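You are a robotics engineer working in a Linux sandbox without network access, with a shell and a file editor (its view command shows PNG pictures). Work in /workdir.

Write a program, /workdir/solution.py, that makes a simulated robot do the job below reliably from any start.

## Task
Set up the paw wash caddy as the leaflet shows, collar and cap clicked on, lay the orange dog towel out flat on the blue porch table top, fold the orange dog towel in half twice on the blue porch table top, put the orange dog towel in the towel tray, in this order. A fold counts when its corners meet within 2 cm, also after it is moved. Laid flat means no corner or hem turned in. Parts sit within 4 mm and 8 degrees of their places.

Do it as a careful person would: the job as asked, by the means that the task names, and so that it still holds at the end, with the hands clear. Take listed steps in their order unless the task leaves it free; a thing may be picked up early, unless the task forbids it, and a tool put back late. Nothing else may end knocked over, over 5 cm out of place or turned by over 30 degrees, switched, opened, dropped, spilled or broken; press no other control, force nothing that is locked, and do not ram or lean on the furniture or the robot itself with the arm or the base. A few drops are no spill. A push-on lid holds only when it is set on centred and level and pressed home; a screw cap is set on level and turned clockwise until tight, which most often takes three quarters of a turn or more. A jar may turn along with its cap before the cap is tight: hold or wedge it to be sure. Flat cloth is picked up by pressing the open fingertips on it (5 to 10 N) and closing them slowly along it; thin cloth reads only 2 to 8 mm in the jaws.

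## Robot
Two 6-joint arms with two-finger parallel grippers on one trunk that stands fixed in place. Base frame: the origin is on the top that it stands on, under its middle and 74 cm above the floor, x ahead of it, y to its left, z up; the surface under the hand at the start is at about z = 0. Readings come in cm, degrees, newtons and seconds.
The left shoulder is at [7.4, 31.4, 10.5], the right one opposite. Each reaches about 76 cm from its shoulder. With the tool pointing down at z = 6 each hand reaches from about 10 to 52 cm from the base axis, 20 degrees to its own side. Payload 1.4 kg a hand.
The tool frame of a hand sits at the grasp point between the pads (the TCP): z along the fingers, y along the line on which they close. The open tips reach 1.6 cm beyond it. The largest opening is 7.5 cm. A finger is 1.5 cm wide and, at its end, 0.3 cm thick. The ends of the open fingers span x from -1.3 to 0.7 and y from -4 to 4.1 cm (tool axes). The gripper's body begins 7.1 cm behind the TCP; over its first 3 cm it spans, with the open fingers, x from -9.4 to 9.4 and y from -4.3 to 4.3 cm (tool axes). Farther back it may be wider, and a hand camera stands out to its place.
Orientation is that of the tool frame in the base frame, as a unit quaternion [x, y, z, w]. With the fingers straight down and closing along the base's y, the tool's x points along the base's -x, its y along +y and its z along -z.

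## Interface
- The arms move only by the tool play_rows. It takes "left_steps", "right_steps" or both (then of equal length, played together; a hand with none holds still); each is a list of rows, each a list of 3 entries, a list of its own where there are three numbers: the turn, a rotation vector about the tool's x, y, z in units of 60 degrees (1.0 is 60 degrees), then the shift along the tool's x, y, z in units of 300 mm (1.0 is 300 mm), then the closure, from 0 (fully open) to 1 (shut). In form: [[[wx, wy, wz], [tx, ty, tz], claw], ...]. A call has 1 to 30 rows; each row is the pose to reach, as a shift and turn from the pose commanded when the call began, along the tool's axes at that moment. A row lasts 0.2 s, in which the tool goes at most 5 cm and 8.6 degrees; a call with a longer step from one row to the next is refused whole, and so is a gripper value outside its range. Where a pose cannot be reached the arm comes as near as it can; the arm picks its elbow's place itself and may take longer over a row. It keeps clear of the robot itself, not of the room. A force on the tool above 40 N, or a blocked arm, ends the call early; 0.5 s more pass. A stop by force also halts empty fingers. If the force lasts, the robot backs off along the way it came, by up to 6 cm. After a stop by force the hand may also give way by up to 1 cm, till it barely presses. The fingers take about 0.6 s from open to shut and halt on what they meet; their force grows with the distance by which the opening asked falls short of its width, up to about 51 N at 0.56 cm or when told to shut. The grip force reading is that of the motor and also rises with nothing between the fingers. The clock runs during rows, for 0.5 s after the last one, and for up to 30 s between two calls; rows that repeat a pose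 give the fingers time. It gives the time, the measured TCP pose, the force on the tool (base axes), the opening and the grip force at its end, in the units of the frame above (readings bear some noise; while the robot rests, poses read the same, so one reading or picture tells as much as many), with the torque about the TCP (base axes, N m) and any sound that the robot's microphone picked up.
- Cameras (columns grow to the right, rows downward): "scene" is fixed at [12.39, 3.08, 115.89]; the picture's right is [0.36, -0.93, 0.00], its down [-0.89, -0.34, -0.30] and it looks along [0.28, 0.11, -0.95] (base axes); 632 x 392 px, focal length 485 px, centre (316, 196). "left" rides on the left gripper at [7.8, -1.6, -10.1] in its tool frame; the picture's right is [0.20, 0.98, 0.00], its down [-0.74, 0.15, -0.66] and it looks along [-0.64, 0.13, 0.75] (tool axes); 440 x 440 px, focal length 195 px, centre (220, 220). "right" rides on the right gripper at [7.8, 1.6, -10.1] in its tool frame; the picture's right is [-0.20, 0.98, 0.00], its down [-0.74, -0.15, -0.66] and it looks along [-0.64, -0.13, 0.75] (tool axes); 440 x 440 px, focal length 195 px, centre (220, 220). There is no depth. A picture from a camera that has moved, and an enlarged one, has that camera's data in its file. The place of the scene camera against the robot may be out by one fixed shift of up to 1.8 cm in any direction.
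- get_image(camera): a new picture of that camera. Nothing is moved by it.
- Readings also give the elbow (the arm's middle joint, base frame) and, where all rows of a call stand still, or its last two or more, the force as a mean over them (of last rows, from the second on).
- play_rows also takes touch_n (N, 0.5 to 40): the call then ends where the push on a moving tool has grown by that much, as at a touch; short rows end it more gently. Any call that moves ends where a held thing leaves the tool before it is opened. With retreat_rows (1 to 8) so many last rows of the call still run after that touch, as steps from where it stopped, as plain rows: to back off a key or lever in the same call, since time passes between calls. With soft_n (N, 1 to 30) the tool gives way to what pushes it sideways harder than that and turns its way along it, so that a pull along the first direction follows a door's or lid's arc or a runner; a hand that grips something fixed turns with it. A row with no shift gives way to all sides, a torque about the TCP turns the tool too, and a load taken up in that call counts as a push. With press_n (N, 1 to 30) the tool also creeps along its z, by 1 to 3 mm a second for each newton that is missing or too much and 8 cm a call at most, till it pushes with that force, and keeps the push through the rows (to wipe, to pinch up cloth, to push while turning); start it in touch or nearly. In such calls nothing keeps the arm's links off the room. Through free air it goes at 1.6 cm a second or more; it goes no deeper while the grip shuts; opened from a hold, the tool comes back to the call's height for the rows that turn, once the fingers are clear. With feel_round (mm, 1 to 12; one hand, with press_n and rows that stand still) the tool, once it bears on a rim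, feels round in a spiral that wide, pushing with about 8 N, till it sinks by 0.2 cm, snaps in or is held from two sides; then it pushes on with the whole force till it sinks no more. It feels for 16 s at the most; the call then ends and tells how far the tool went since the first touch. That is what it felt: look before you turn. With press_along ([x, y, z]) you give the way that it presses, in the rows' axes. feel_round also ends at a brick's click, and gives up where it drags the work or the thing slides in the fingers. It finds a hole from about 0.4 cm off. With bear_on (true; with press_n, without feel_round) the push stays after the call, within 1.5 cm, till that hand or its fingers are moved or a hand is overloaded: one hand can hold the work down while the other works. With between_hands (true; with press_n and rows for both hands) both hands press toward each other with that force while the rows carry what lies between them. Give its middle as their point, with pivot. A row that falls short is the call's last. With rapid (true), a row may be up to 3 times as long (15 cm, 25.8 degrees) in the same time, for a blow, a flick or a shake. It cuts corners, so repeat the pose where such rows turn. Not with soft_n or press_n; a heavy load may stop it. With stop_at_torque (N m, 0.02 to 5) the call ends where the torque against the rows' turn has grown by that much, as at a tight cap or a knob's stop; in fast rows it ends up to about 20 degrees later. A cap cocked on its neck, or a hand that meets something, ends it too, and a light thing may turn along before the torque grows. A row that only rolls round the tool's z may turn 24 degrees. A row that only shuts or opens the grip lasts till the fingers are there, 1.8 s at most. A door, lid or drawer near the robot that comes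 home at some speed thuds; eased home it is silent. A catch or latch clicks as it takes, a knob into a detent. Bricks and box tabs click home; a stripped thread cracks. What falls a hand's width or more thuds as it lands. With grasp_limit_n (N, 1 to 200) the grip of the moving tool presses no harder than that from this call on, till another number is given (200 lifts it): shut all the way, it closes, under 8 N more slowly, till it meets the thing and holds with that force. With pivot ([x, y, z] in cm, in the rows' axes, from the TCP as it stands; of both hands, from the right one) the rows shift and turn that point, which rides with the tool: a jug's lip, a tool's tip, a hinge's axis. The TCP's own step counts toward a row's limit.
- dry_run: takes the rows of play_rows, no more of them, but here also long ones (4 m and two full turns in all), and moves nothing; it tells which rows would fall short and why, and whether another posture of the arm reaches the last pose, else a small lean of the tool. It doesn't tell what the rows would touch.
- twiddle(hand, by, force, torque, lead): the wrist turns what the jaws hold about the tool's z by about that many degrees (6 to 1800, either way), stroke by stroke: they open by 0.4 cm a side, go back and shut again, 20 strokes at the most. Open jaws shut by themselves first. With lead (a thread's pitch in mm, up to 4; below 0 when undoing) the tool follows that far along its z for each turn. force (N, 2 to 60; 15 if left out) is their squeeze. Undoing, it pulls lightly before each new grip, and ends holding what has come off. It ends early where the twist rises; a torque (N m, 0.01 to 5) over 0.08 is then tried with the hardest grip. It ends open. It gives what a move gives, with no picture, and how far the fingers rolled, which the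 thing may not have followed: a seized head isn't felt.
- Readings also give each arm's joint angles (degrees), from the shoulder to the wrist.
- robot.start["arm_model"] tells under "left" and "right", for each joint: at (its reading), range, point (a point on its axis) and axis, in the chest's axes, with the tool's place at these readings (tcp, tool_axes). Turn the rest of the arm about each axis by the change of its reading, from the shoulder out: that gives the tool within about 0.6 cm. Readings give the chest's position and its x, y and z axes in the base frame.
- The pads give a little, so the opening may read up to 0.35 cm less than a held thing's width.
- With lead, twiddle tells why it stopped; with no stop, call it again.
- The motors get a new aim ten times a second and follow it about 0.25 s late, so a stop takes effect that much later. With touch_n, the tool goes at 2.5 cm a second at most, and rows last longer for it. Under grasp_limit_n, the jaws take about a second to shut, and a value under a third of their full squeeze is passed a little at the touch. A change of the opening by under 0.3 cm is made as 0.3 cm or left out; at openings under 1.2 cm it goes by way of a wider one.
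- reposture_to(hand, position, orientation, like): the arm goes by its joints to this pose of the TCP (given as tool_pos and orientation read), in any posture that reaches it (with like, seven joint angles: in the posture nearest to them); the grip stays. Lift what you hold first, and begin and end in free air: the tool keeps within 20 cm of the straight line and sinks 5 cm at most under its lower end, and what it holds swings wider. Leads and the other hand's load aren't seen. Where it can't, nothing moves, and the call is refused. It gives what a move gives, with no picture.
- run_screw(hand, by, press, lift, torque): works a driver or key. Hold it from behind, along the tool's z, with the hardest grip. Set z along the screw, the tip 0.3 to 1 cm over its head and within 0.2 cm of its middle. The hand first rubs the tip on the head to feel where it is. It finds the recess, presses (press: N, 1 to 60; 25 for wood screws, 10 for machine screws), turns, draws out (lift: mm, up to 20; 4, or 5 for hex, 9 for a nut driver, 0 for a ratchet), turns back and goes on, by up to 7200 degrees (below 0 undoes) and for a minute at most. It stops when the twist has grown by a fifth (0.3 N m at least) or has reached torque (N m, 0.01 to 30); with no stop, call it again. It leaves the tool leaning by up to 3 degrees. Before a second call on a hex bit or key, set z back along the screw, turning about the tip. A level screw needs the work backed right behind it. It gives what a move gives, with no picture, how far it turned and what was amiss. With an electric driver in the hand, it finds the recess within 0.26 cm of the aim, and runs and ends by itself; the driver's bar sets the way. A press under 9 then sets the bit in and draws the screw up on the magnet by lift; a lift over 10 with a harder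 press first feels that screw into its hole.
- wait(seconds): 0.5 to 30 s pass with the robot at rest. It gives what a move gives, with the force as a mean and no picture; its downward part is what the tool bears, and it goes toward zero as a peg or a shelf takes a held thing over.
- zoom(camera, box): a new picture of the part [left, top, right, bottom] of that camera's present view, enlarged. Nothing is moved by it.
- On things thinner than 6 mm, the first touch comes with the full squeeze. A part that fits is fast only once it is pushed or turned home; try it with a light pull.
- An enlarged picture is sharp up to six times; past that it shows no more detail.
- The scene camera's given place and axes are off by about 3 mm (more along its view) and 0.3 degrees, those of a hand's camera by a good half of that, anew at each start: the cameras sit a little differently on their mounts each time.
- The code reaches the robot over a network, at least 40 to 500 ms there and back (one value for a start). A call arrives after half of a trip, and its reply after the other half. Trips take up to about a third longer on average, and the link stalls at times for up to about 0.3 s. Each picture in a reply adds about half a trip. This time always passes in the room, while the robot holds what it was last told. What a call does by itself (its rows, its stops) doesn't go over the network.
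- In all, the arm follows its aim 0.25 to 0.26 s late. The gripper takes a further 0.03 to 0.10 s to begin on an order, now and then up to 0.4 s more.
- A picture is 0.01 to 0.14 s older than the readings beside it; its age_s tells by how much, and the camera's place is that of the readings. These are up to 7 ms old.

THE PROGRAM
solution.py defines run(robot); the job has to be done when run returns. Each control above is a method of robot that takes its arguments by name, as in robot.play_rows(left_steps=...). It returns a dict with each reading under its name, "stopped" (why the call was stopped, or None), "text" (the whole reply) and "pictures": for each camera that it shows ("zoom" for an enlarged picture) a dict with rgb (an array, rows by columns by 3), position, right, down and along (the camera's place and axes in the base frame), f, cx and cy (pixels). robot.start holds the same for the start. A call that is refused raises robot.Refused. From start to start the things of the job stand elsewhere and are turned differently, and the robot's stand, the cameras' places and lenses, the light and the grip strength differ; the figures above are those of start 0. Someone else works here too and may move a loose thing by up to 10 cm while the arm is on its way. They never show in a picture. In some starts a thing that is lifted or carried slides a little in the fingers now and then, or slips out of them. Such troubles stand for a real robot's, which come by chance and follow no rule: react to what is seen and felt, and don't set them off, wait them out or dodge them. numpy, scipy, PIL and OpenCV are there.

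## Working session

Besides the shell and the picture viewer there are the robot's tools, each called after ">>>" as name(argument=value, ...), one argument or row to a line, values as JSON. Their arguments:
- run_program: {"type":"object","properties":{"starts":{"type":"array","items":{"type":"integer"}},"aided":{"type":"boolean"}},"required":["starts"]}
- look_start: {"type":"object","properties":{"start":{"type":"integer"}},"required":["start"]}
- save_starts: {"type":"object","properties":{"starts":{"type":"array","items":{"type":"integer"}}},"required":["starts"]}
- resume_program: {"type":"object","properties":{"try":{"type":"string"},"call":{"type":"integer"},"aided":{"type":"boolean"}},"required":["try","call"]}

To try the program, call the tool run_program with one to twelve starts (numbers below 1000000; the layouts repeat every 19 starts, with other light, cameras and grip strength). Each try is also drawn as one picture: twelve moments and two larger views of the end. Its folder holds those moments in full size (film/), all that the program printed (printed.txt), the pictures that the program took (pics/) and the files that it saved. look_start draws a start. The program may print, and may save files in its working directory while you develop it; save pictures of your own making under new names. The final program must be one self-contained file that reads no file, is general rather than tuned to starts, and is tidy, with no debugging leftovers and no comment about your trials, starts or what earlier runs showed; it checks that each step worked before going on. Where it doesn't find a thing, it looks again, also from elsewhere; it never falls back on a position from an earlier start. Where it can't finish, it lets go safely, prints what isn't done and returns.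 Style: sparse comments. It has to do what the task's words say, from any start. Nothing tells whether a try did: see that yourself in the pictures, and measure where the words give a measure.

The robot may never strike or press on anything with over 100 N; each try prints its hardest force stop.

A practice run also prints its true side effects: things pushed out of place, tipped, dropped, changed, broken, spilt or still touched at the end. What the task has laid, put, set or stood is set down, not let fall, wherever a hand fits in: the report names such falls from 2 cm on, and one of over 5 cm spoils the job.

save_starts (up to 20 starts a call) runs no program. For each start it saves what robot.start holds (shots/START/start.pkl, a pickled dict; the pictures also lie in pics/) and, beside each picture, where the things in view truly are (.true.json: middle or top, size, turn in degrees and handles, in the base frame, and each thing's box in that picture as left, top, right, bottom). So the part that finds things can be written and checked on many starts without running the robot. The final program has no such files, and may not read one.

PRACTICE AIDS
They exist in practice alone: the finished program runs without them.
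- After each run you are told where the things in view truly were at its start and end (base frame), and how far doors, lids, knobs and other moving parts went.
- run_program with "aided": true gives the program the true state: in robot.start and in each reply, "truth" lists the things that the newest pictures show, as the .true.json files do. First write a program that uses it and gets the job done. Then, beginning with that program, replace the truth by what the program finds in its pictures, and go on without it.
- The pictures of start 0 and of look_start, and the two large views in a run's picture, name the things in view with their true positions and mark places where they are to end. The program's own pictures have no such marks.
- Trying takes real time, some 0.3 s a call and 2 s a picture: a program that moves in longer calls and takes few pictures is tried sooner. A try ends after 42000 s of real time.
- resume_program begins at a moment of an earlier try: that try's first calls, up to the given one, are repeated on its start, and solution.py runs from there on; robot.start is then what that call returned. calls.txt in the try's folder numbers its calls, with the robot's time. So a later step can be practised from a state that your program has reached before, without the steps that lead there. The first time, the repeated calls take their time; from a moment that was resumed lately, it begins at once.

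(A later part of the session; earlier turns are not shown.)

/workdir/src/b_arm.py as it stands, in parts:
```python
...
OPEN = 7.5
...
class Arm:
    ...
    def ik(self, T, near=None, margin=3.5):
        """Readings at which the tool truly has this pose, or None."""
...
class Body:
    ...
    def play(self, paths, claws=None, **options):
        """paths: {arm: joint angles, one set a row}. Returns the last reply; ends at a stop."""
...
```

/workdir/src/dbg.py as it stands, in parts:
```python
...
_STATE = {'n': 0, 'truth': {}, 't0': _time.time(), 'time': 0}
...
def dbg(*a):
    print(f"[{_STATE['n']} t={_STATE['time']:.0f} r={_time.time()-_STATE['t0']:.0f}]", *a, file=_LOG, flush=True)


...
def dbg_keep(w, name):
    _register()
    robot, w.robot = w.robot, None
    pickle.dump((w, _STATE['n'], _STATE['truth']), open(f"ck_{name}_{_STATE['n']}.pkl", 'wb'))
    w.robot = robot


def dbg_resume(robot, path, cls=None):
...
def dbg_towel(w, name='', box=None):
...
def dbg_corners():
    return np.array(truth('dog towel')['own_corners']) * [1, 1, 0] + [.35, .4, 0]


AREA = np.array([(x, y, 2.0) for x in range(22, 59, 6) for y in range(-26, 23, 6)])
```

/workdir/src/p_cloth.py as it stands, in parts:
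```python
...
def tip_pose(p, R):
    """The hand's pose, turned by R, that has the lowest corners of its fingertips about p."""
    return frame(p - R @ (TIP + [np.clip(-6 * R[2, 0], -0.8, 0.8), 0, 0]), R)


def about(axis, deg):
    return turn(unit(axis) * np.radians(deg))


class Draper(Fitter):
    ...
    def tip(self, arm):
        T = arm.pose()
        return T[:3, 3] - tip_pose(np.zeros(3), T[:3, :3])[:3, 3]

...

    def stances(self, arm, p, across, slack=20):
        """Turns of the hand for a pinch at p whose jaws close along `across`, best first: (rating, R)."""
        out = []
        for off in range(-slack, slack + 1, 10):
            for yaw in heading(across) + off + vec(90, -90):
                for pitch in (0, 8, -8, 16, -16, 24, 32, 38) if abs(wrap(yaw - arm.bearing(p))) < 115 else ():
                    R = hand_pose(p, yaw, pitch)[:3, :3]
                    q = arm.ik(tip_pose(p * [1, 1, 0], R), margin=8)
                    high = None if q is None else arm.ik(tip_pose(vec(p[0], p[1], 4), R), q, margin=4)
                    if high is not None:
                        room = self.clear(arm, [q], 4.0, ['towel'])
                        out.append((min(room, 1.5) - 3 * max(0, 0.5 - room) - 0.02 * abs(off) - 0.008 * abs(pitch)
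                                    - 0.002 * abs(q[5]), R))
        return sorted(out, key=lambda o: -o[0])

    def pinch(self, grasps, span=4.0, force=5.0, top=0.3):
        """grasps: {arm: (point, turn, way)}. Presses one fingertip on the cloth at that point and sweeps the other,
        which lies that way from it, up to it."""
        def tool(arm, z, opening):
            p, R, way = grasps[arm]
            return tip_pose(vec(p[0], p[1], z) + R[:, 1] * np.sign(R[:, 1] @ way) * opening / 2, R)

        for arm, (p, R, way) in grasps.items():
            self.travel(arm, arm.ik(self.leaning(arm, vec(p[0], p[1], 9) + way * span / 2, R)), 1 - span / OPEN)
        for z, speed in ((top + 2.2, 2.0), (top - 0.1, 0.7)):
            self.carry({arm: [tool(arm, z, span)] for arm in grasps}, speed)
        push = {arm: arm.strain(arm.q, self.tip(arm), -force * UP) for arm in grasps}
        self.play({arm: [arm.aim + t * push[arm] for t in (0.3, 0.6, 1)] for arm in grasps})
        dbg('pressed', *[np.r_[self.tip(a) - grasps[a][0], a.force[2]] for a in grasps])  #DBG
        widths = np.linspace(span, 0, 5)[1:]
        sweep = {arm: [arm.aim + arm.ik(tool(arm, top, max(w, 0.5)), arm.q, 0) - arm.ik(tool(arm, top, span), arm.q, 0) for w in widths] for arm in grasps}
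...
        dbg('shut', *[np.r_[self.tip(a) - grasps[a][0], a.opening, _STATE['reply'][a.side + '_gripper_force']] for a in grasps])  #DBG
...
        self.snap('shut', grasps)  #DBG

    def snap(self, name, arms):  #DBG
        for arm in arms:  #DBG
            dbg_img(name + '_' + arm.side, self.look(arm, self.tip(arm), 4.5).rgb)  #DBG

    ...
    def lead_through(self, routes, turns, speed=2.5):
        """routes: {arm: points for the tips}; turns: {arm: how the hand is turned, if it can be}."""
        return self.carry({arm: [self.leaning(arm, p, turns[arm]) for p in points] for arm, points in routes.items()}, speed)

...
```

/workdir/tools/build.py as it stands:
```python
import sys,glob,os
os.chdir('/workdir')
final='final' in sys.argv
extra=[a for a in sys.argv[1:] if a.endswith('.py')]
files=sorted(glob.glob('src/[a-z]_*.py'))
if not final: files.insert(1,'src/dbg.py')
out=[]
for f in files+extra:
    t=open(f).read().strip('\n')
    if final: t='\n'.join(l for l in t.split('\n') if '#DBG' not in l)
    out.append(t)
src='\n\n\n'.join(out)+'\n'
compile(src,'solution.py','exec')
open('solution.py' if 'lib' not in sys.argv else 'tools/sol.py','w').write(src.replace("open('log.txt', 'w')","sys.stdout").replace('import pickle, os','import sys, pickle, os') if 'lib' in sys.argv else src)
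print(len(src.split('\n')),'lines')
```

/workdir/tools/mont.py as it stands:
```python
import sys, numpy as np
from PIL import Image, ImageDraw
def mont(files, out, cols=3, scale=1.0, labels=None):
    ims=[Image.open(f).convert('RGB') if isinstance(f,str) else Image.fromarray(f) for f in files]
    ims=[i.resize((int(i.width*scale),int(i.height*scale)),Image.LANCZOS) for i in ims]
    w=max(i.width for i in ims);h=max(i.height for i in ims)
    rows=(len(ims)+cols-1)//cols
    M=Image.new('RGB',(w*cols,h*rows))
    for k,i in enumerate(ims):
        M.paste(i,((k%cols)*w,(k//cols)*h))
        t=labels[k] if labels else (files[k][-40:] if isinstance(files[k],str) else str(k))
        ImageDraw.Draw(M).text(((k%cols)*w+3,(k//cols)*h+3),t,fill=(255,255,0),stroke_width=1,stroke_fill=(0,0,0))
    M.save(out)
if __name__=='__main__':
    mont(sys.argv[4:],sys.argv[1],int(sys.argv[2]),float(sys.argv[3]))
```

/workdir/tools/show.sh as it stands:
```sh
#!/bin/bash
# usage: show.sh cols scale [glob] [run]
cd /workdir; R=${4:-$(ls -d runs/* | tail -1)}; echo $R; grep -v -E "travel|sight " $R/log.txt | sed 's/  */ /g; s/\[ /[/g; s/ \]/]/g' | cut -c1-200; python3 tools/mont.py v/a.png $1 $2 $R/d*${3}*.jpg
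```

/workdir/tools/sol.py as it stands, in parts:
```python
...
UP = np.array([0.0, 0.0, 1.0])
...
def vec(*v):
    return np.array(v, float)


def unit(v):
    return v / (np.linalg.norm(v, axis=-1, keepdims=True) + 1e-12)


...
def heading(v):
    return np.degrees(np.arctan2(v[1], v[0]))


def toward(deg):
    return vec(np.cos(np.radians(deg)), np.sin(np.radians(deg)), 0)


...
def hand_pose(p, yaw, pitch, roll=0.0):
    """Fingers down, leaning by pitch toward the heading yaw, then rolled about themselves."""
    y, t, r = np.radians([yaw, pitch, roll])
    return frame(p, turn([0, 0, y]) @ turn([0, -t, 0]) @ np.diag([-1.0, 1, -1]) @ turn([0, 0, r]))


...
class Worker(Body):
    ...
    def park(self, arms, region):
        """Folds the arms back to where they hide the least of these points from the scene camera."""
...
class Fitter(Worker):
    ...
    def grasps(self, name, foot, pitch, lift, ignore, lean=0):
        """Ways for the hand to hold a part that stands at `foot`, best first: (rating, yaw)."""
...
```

View /workdir/v/a.png

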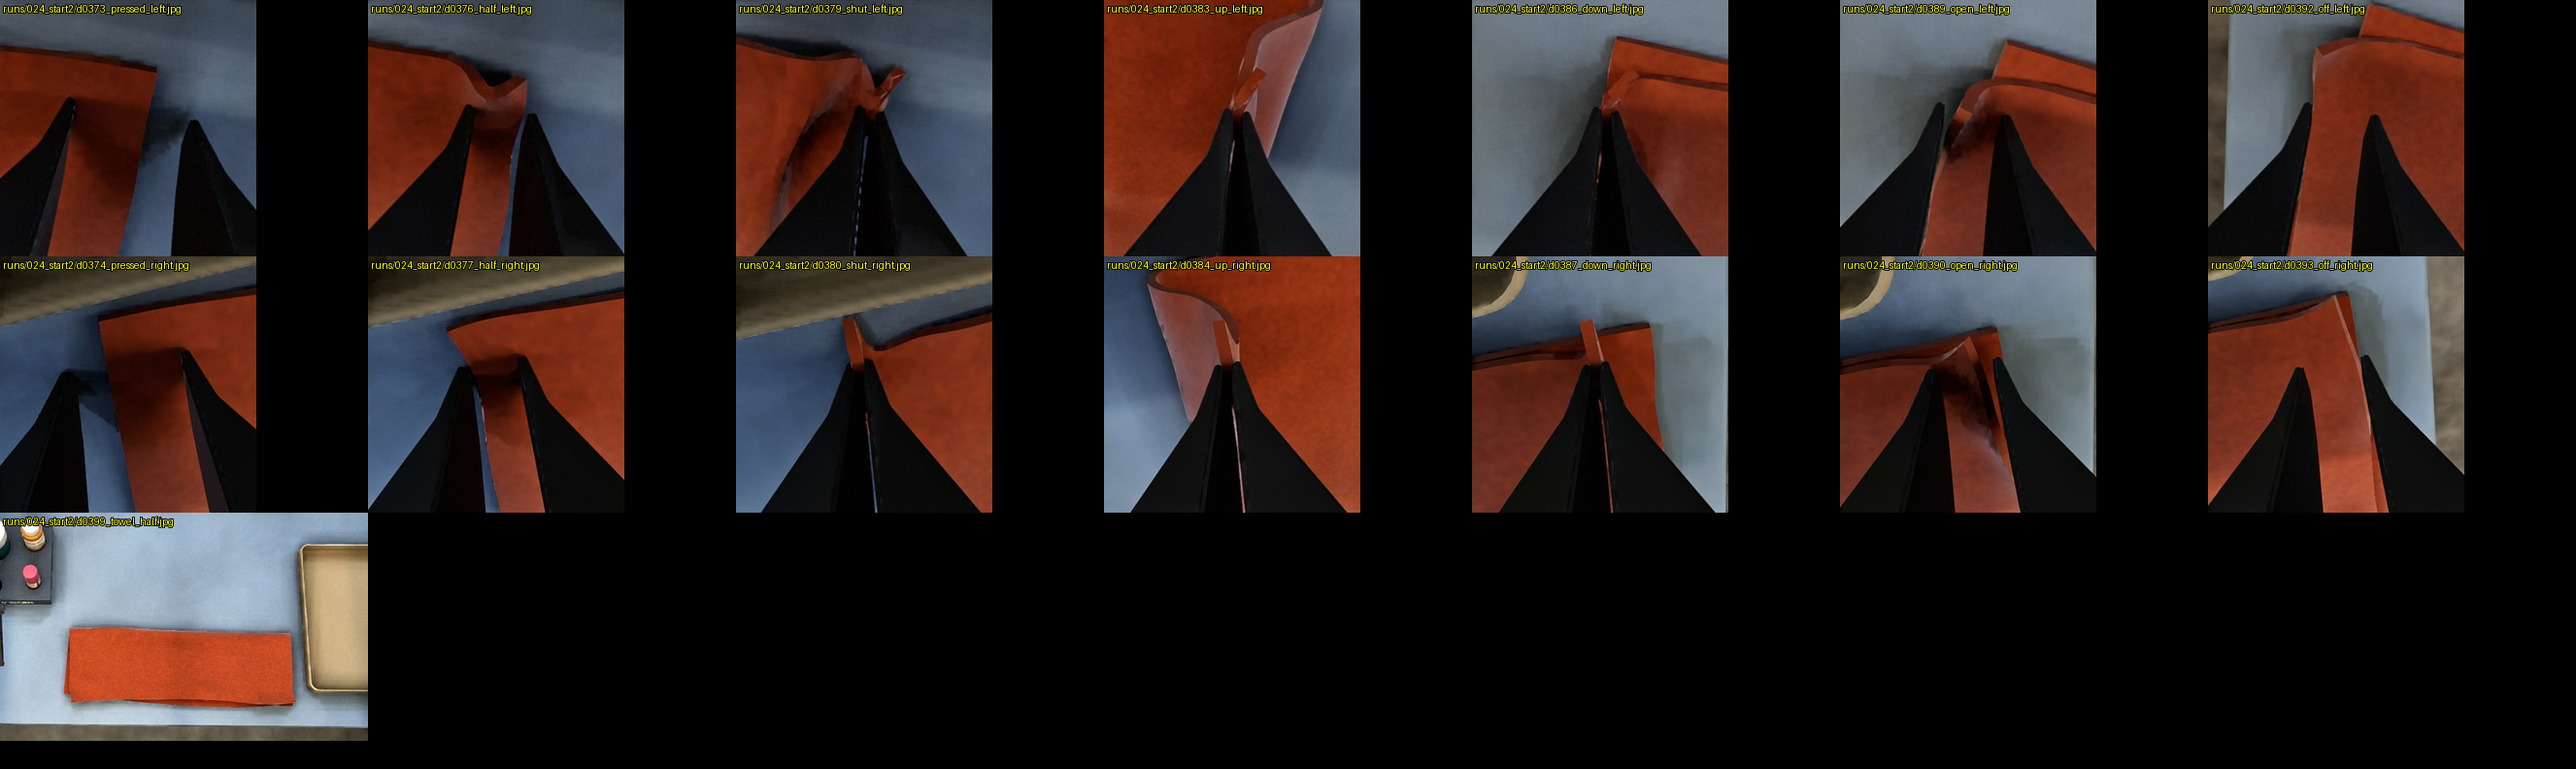

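```bash
cd /workdir
python3 - <<'E'
s=open('/workdir/src/p_cloth.py').read()
i=s.index('        self.snap(\'pressed\''); j=s.index('    def snap')
s=s[:i]+'''        widths = np.linspace(span, 0, 5)[1:]
        sweep = {arm: [arm.aim + arm.ik(tool(arm, top, max(w, 0.5)), arm.q, 0) - arm.ik(tool(arm, top, span), arm.q, 0) for w in widths] for arm in grasps}
        self.play({arm: sweep[arm] + sweep[arm][-1:] * 3 for arm in grasps}, {arm: 1 - widths / OPEN for arm in grasps})
        dbg('shut', *[np.r_[self.tip(a) - grasps[a][0], a.opening, _STATE['reply'][a.side + '_gripper_force']] for a in grasps])  #DBG
        self.play({arm: [arm.q + t * (arm.aim - arm.q) for t in (0.5, 0, 0)] for arm in grasps}, {arm: 1 for arm in grasps})
        self.snap('shut', grasps)  #DBG

'''+s[j:]
s=s.replace('''            return tip_pose(vec(p[0], p[1], z) + R[:, 1] * np.sign(R[:, 1] @ way) * opening / 2, R)''','''            return tip_pose(vec(p[0], p[1], z) + R[:, 1] * np.sign(R[:, 1] @ way) * opening / 2, R)''')
open('/workdir/src/p_cloth.py','w').write(s)
E
cat > /tmp/exp.py <<'E'
def fold1(w):
    L,R=w.arms
    c=dbg_corners()
    far={L:c[1],R:c[2]}
    u=unit(c[1]+c[2]-c[0]-c[3]); v=np.cross(UP,u)
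    g={};level={}
    for a in w.arms:
        p=far[a]-2.4*u-a.out*2.2*v
        level[a]=w.stances(a,p,u)[0][1]
        g[a]=(p,about(v,6.5)@level[a],u)
    w.pinch(g)
    half=np.linalg.norm(g[L][0]-g[R][0])/2
    def route(steps):
        c=dbg_corners(); mid=(c[0]+c[3])/2; v=unit(c[0]-c[3]); u=np.cross(v,UP)
        return {a:[g[a][0]+(mid+2.5*u+a.out*(half+0.1)*v-g[a][0])*t+z*UP for t,z in steps] for a in w.arms}
    w.lead_through(route(((0.04,2.5),(0.2,6.5),(0.5,9),(0.75,7.5))),level,2); w.snap('up',w.arms)
    turns={a:about(v,-15)@level[a] for a in w.arms}
    w.lead_through(route(((0.95,3),(1,1.2))),turns,1.5); w.snap('down',w.arms)
    w.play({a:[a.aim]*2 for a in w.arms},{a:1-2/OPEN for a in w.arms})
    w.lead_through({a:[w.tip(a)+3.5*UP-0.8*u,w.tip(a)+9*UP] for a in w.arms},turns,1.2)
    w.park(w.arms,AREA); dbg_towel(w,'half'); dbg_keep(w,'half')
def fold2(w):
    a=w.left
    c=dbg_corners(); v=unit(c[0]+c[1]-c[2]-c[3]); u=np.cross(v,UP)
    p=(c[0]+c[1])/2+6.3*u-2.8*v
    level=w.stances(a,p,v)[0][1]
    w.pinch({a:(p,about(u,-11)@level,v)},4.5,5,0.7)
    w.lead_through({a:[p+2*UP+2*v,p+2*UP+11*v]},{a:level},1.5); w.snap('drag',[a]); dbg_towel(w,'drag')
    p=p+11*v
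    def route(steps):
        c=dbg_corners(); e=(c[2]+c[3])/2+6.3*u+2.9*v
        return {a:[p+(e-p)*t+z*UP for t,z in steps]}
    w.lead_through(route(((0.04,4),(0.2,10),(0.5,14),(0.78,10))),{a:level},2); dbg_towel(w,'up')
    turns={a:about(u,10)@level}
    w.lead_through(route(((0.96,4),(1,2))),turns,1.5); w.snap('down',[a])
    w.play({a:[a.aim]*2},{a:1-2.8/OPEN})
    w.lead_through({a:[w.tip(a)+3.5*UP-0.8*v,w.tip(a)+9*UP]},turns,1.2); w.snap('off',[a])
    w.park([a],AREA); dbg_towel(w,'quarter'); dbg_keep(w,'quarter')
def run(robot):
    w=dbg_resume(robot,'023_start2/ck_flat_367.pkl',Draper)
    fold1(w); fold2(w)
E
python3 tools/build.py /tmp/exp.py
```

```text
1658 lines
```

>>> resume_program(
  try="023_start2",
  call=367,
  aided=true,
)

```text
start 2: the program crashed; ended at 559 s after 2 calls; force stops 0; side effects: none; picture: runs/025_start2/film.png
truly, at the start (base frame, cm): paw washer middle [25.9, 12.1, 4.1], turned 2.0 degrees; paw soap middle [31.5, 32.7, 5.0], turned 131.0 degrees; paw balm stick middle [37.3, 16.5, 3.8], turned 30.0 degrees; mud brush middle [45.9, 17.1, 3.5], turned 145.0 degrees; bristle liner middle [24.3, 31.6, 4.5], turned 85.0 degrees; splash collar middle [53.5, 45.2, 1.4], turned 125.0 degrees; balm cap middle [40.5, 58.3, 1.1], turned -74.0 degrees; orange dog towel middle [39.3, -4.0, 2.3], its own corners [[42.2, -6.6, 0.4], [51.3, -1.4, 0.3], [44.8, -5.9, 2.0], [25.8, -17.2, 1.2]], 27% lying open; blue porch table top top [57.5, 0.0, 0.0], turned -180.0 degrees; tray top [40.0, -35.0, 0.4], turned -90.0 degrees; towel tray middle [40.0, -35.0, 1.5], turned -90.0 degrees; paw wash caddy middle [50.0, 29.5, 1.5], turned -90.0 degrees
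truly, at the end (base frame, cm): paw washer middle [53.1, 32.8, 4.6], turned 42.0 degrees; paw soap middle [54.1, 25.2, 5.5], turned 119.0 degrees; paw balm stick middle [46.1, 25.2, 4.3], turned 47.0 degrees; mud brush middle [45.4, 33.0, 4.0], turned 167.0 degrees; bristle liner middle [53.0, 32.8, 5.4], turned 48.0 degrees; splash collar middle [53.1, 32.8, 8.9], turned 110.0 degrees; balm cap middle [46.1, 25.2, 7.5], turned -120.0 degrees; orange dog towel middle [36.8, -2.3, 0.3], its own corners [[22.9, 17.5, 0.3], [50.1, 18.3, 0.3], [49.9, -23.5, 0.3], [22.6, -22.5, 0.5]], 99% lying open; blue porch table top top [57.5, 0.0, 0.0], turned -180.0 degrees; tray top [40.0, -35.0, 0.4], turned -90.0 degrees; paw wash caddy middle [50.0, 29.5, 1.5], turned -90.0 degrees; towel tray middle [40.0, -35.0, 1.5], turned -90.0 degrees; leaflet middle [81.0, 24.6, 13.3], turned -97.0 degrees
Traceback (most recent call last):
  File "solution.py", line 1657, in run
    fold1(w); fold2(w)
    ~~~~~^^^
  File "solution.py", line 1627, in fold1
    w.pinch(g)
    ~~~~~~~^^^
  File "solution.py", line 1572, in pinch
    self.carry({arm: [tool(arm, z, span)] for arm in grasps}, speed)
    ~~~~~~~~~~^^^^^^^^^^^^^^^^^^^^^^^^^^^^^^^^^^^^^^^^^^^^^^^^^^^^^^
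  File "solution.py", line 1595, in carry
    last[arm] = self.line(arm, [blend(*leg, t)], 99, last[arm])[-1]
                ~~~~~~~~~^^^^^^^^^^^^^^^^^^^^^^^^^^^^^^^^^^^^^^
  File "solution.py", line 456, in line
    raise Failed(f'the {arm.side} hand cannot reach {np.round(T[:3, 3])}')
<run_path>.Failed: the left hand cannot reach [50. 17.  7.]
```

```bash
cd /workdir && tools/show.sh 5 0.6
```

```text
runs/025_start2Traceback (most recent call last):
  File "/workdir/tools/mont.py", line 15, in <module>
    mont(sys.argv[4:],sys.argv[1],int(sys.argv[2]),float(sys.argv[3]))
    ~~~~^^^^^^^^^^^^^^^^^^^^^^^^^^^^^^^^^^^^^^^^^^^^^^^^^^^^^^^^^^^^^^
  File "/workdir/tools/mont.py", line 4, in mont
    ims=[Image.open(f).convert('RGB') if isinstance(f,str) else Image.fromarray(f) for f in files]
         ~~~~~~~~~~^^^
    fp = builtins.open(filename, "rb")
FileNotFoundError: [Errno 2] No such file or directory: 'runs/025_start2/d**.jpg'
```

View /workdir/v/a.png

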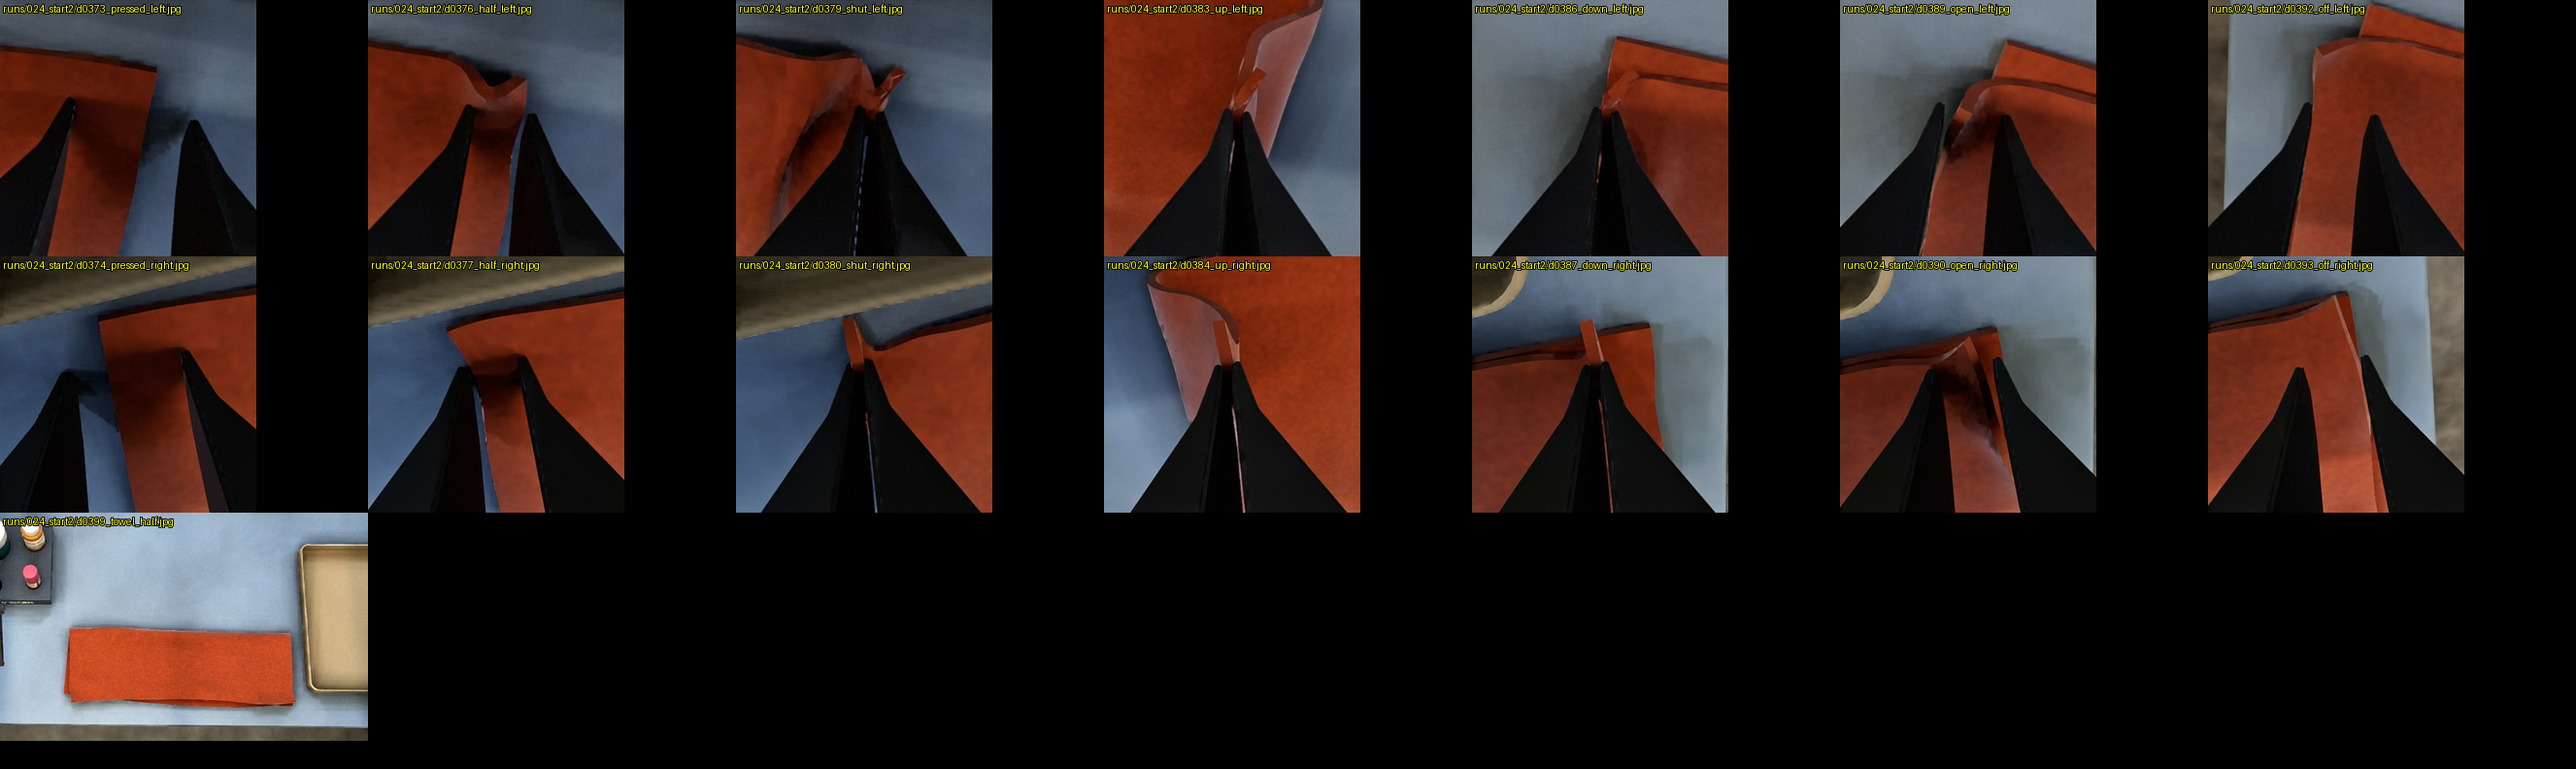

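```bash
cd /workdir
python3 - <<'E'
s=open('/workdir/src/p_cloth.py').read()
s=s.replace('def stances(self, arm, p, across, slack=20):','def stances(self, arm, p, across, tilt, slack=20):')
s=s.replace('R = hand_pose(p, yaw, pitch)[:3, :3]','R = about(np.cross(UP, toward(heading(across) + off)), tilt) @ hand_pose(p, yaw, pitch)[:3, :3]')
open('/workdir/src/p_cloth.py','w').write(s)
E
cat > /tmp/exp.py <<'E'
def fold1(w):
    L,R=w.arms
    c=dbg_corners()
    near={L:c[0],R:c[3]}
    u=unit(c[1]+c[2]-c[0]-c[3]); v=np.cross(UP,u)
    g={}
    for a in w.arms:
        p=near[a]+2.4*u-a.out*2.2*v
        g[a]=(p,w.stances(a,p-2*u,-u,6.5)[0][1],-u)
    w.pinch(g)
    half=np.linalg.norm(g[L][0]-g[R][0])/2
    turns={a:g[a][1] for a in w.arms}
    mid=(g[L][0]+g[R][0])/2
    w.lead_through({a:[mid+a.out*(half+0.3)*v+d*u+z*UP for d,z in ((0,3),(-1,16),(-1,13))] for a in w.arms},turns,2); dbg_towel(w,'up')
    def route(steps):
        c=dbg_corners(); mid=(c[1]+c[2])/2; v=unit(c[1]-c[2]); u=np.cross(v,UP)
        return {a:[mid+(d-2.5)*u+a.out*(half+0.4)*v+z*UP for d,z in steps] for a in w.arms}
    w.lead_through(route(((-11,9.5),(-6,8))),turns,2); w.snap('up',w.arms)
    turns={a:about(v,18)@turns[a] for a in w.arms}
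    w.lead_through(route(((-1,3),(0,1.2))),turns,1.5); w.snap('down',w.arms)
    w.play({a:[a.aim]*2 for a in w.arms},{a:1-2/OPEN for a in w.arms})
    w.lead_through({a:[w.tip(a)+3.5*UP+0.8*u,w.tip(a)+9*UP] for a in w.arms},turns,1.2)
    w.park(w.arms,AREA); dbg_towel(w,'half'); dbg_keep(w,'half')
def fold2(w):
    a=w.left
    c=dbg_corners(); v=unit(c[0]+c[1]-c[2]-c[3]); u=np.cross(v,UP)
    p=(c[0]+c[1])/2-6.3*u-2.8*v
    R=w.stances(a,p+2*v,v,11)[0][1]
    w.pinch({a:(p,R,v)},4.5,5,0.5)
    level=about(u,11)@R
    w.lead_through({a:[p+2*UP+2*v,p+2*UP+12*v-1*u]},{a:level},1.5); dbg_towel(w,'drag')
    p=p+12*v-u
    def route(steps):
        c=dbg_corners(); v=unit(p-(c[2]+c[3])/2+6.3*u); e=(c[2]+c[3])/2-6.3*np.cross(v,UP)+2.9*v
        return {a:[p+(e-p)*t+z*UP for t,z in steps]}
    w.lead_through(route(((0.04,4),(0.2,10),(0.5,14),(0.78,10))),{a:level},2); dbg_towel(w,'up')
    turns={a:about(u,10)@level}
    w.lead_through(route(((0.96,4),(1,2))),turns,1.5); w.snap('down',[a])
    w.play({a:[a.aim]*2},{a:1-2.8/OPEN})
    w.lead_through({a:[w.tip(a)+3.5*UP-0.8*v,w.tip(a)+9*UP]},turns,1.2); w.snap('off',[a])
    w.park([a],AREA); dbg_towel(w,'quarter'); dbg_keep(w,'quarter')
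def run(robot):
    w=dbg_resume(robot,'023_start2/ck_flat_367.pkl',Draper)
    fold1(w); fold2(w)
E
python3 tools/build.py /tmp/exp.py; sed -i 's#; python3 tools/mont.py#; rm -f v/a.png; python3 tools/mont.py#' tools/show.sh
```

```text
1661 lines
```

>>> resume_program(
  try="023_start2",
  call=367,
  aided=true,
)

```text
start 2: the program ran to its end; ended at 616 s after 40 calls; force stops 0; side effects: none; picture: runs/026_start2/film.png
truly, at the start (base frame, cm): paw washer middle [25.9, 12.1, 4.1], turned 2.0 degrees; paw soap middle [31.5, 32.7, 5.0], turned 131.0 degrees; paw balm stick middle [37.3, 16.5, 3.8], turned 30.0 degrees; mud brush middle [45.9, 17.1, 3.5], turned 145.0 degrees; bristle liner middle [24.3, 31.6, 4.5], turned 85.0 degrees; splash collar middle [53.5, 45.2, 1.4], turned 125.0 degrees; balm cap middle [40.5, 58.3, 1.1], turned -74.0 degrees; orange dog towel middle [39.3, -4.0, 2.3], its own corners [[42.2, -6.6, 0.4], [51.3, -1.4, 0.3], [44.8, -5.9, 2.0], [25.8, -17.2, 1.2]], 27% lying open; blue porch table top top [57.5, 0.0, 0.0], turned -180.0 degrees; tray top [40.0, -35.0, 0.4], turned -90.0 degrees; towel tray middle [40.0, -35.0, 1.5], turned -90.0 degrees; paw wash caddy middle [50.0, 29.5, 1.5], turned -90.0 degrees
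truly, at the end (base frame, cm): paw washer middle [53.1, 32.8, 4.6], turned 42.0 degrees; paw soap middle [54.1, 25.2, 5.5], turned 119.0 degrees; paw balm stick middle [46.1, 25.2, 4.3], turned 47.0 degrees; mud brush middle [45.4, 33.0, 4.0], turned 167.0 degrees; bristle liner middle [53.0, 32.8, 5.4], turned 48.0 degrees; splash collar middle [53.1, 32.8, 8.9], turned 110.0 degrees; balm cap middle [46.1, 25.2, 7.5], turned -120.0 degrees; orange dog towel middle [34.7, -1.6, 1.2], its own corners [[40.7, -11.4, 1.8], [42.6, -9.7, 1.8], [41.5, -12.1, 0.3], [40.4, -11.2, 1.0]], 28% lying open; blue porch table top top [57.5, 0.0, 0.0], turned -180.0 degrees; tray top [40.0, -35.0, 0.4], turned -90.0 degrees; towel tray middle [40.0, -35.0, 1.5], turned -90.0 degrees; paw wash caddy middle [50.0, 29.5, 1.5], turned -90.0 degrees
```

```bash
cd /workdir && tools/show.sh 5 0.6 2>&1 | tail -20
```

```text
runs/026_start2
[372 t=563 r=12] pressed [-2.35 0.25 0.19 13.7] [-2.33 -0.16 0.16 12.3]
[373 t=565 r=16] shut [-1.04 0.31 0.21 0.4 17.1] [-0.09 -0.02 0.46 0.25 54.9]
[378 t=570 r=29] towel up [[24.2, 17.2, 13.0], [42.0, 18.4, 0.3], [42.6, -23.2, 0.3], [24.1, -22.1, 13.7]] open 0.75 top 14.0 sides [39.31 21.9 41.6 22.87]
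[389 t=587 r=56] towel half [[40.4, 17.7, 1.1], [41.8, 18.4, 0.3], [42.5, -23.3, 0.3], [41.3, -22.3, 1.4]] open 0.54 top 2.2 sides [40.01 1.76 41.71 1.91]
[393 t=594 r=63] pressed [-0.28 2.41 0.44 13.2]
[394 t=596 r=70] shut [-0.28 1.02 0.4 0.65 13.8]
[398 t=600 r=84] towel drag [[39.3, 28.2, 3.7], [40.1, 29.2, 2.7], [41.8, -12.0, 0.3], [40.5, -11.0, 1.4]] open 0.51 top 4.2 sides [39.29 1.62 41.3 1.97]
[400 t=605 r=97] towel up [[40.1, 0.5, 11.3], [39.2, 3.6, 10.2], [41.8, -12.0, 0.3], [40.5, -11.1, 1.4]] open 0.29 top 12.3 sides [15.26 3.41 18.66 1.93]
[407 t=616 r=115] towel quarter [[40.7, -11.4, 1.8], [42.6, -9.7, 1.8], [41.5, -12.1, 0.3], [40.4, -11.2, 1.0]] open 0.28 top 4.8 sides [0.88 2.55 3.04 1.58]
```

View /workdir/v/a.png

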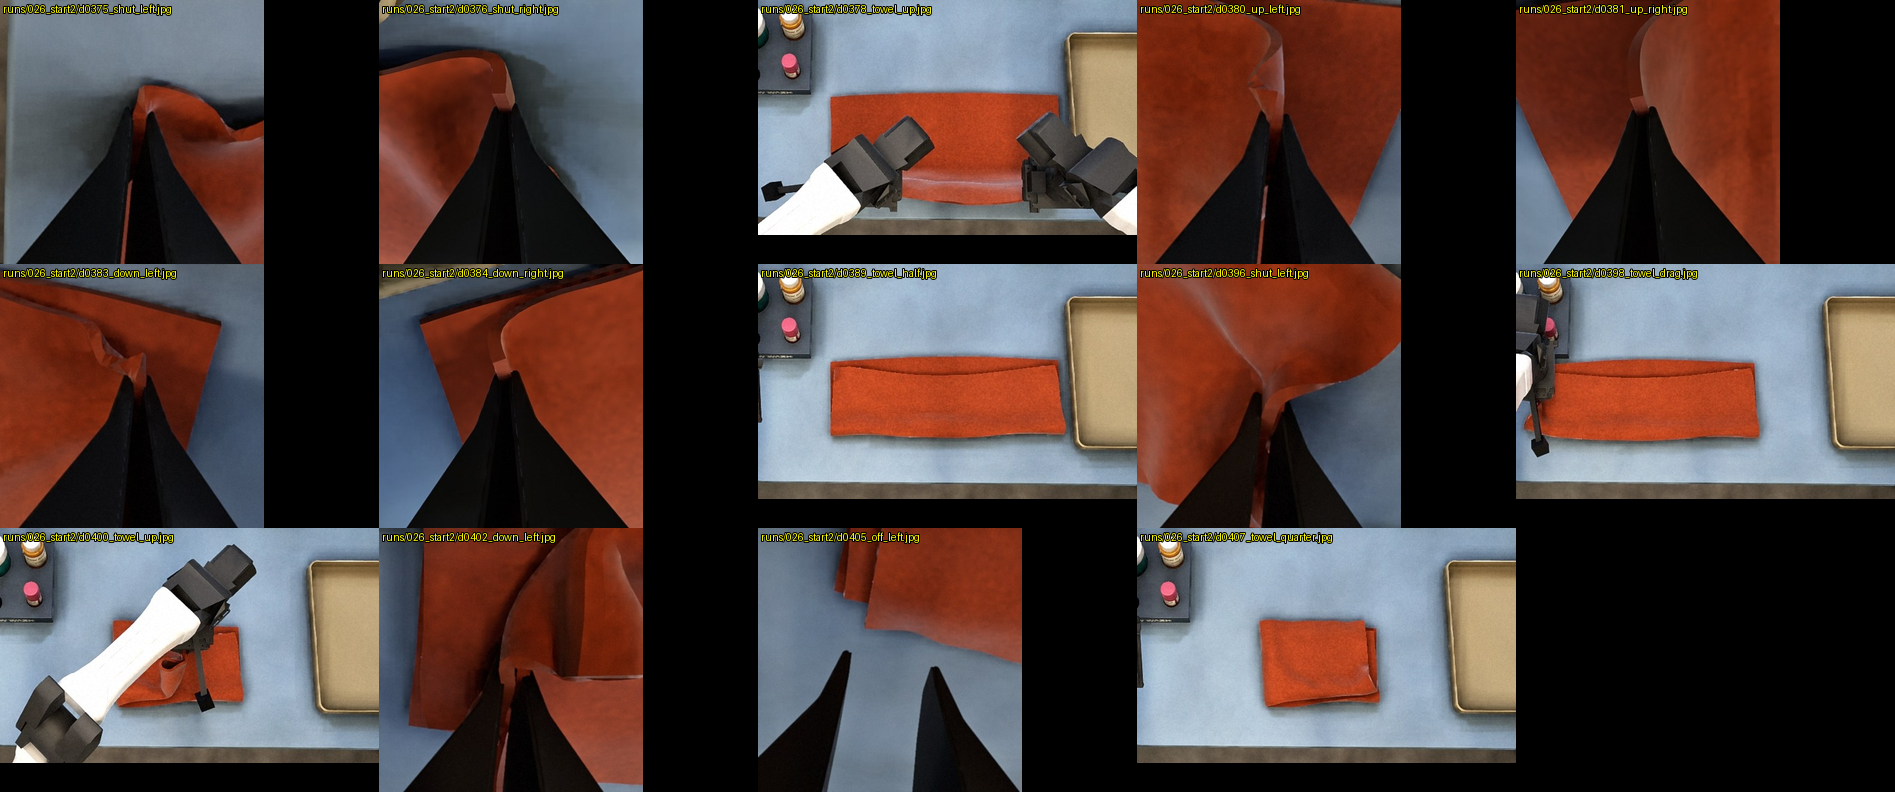

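```bash
cd /workdir && wc -l src/*.py && ls
```

```text
  129 src/a_geom.py
  259 src/b_arm.py
   59 src/c_edges.py
  166 src/d_caddy.py
   99 src/dbg.py
  132 src/e_parts.py
  136 src/f_find.py
  202 src/m_job.py
  318 src/n_fit.py
   96 src/p_cloth.py
 1596 total
pics
runs
shots
solution.py
src
start0
tools
v
```

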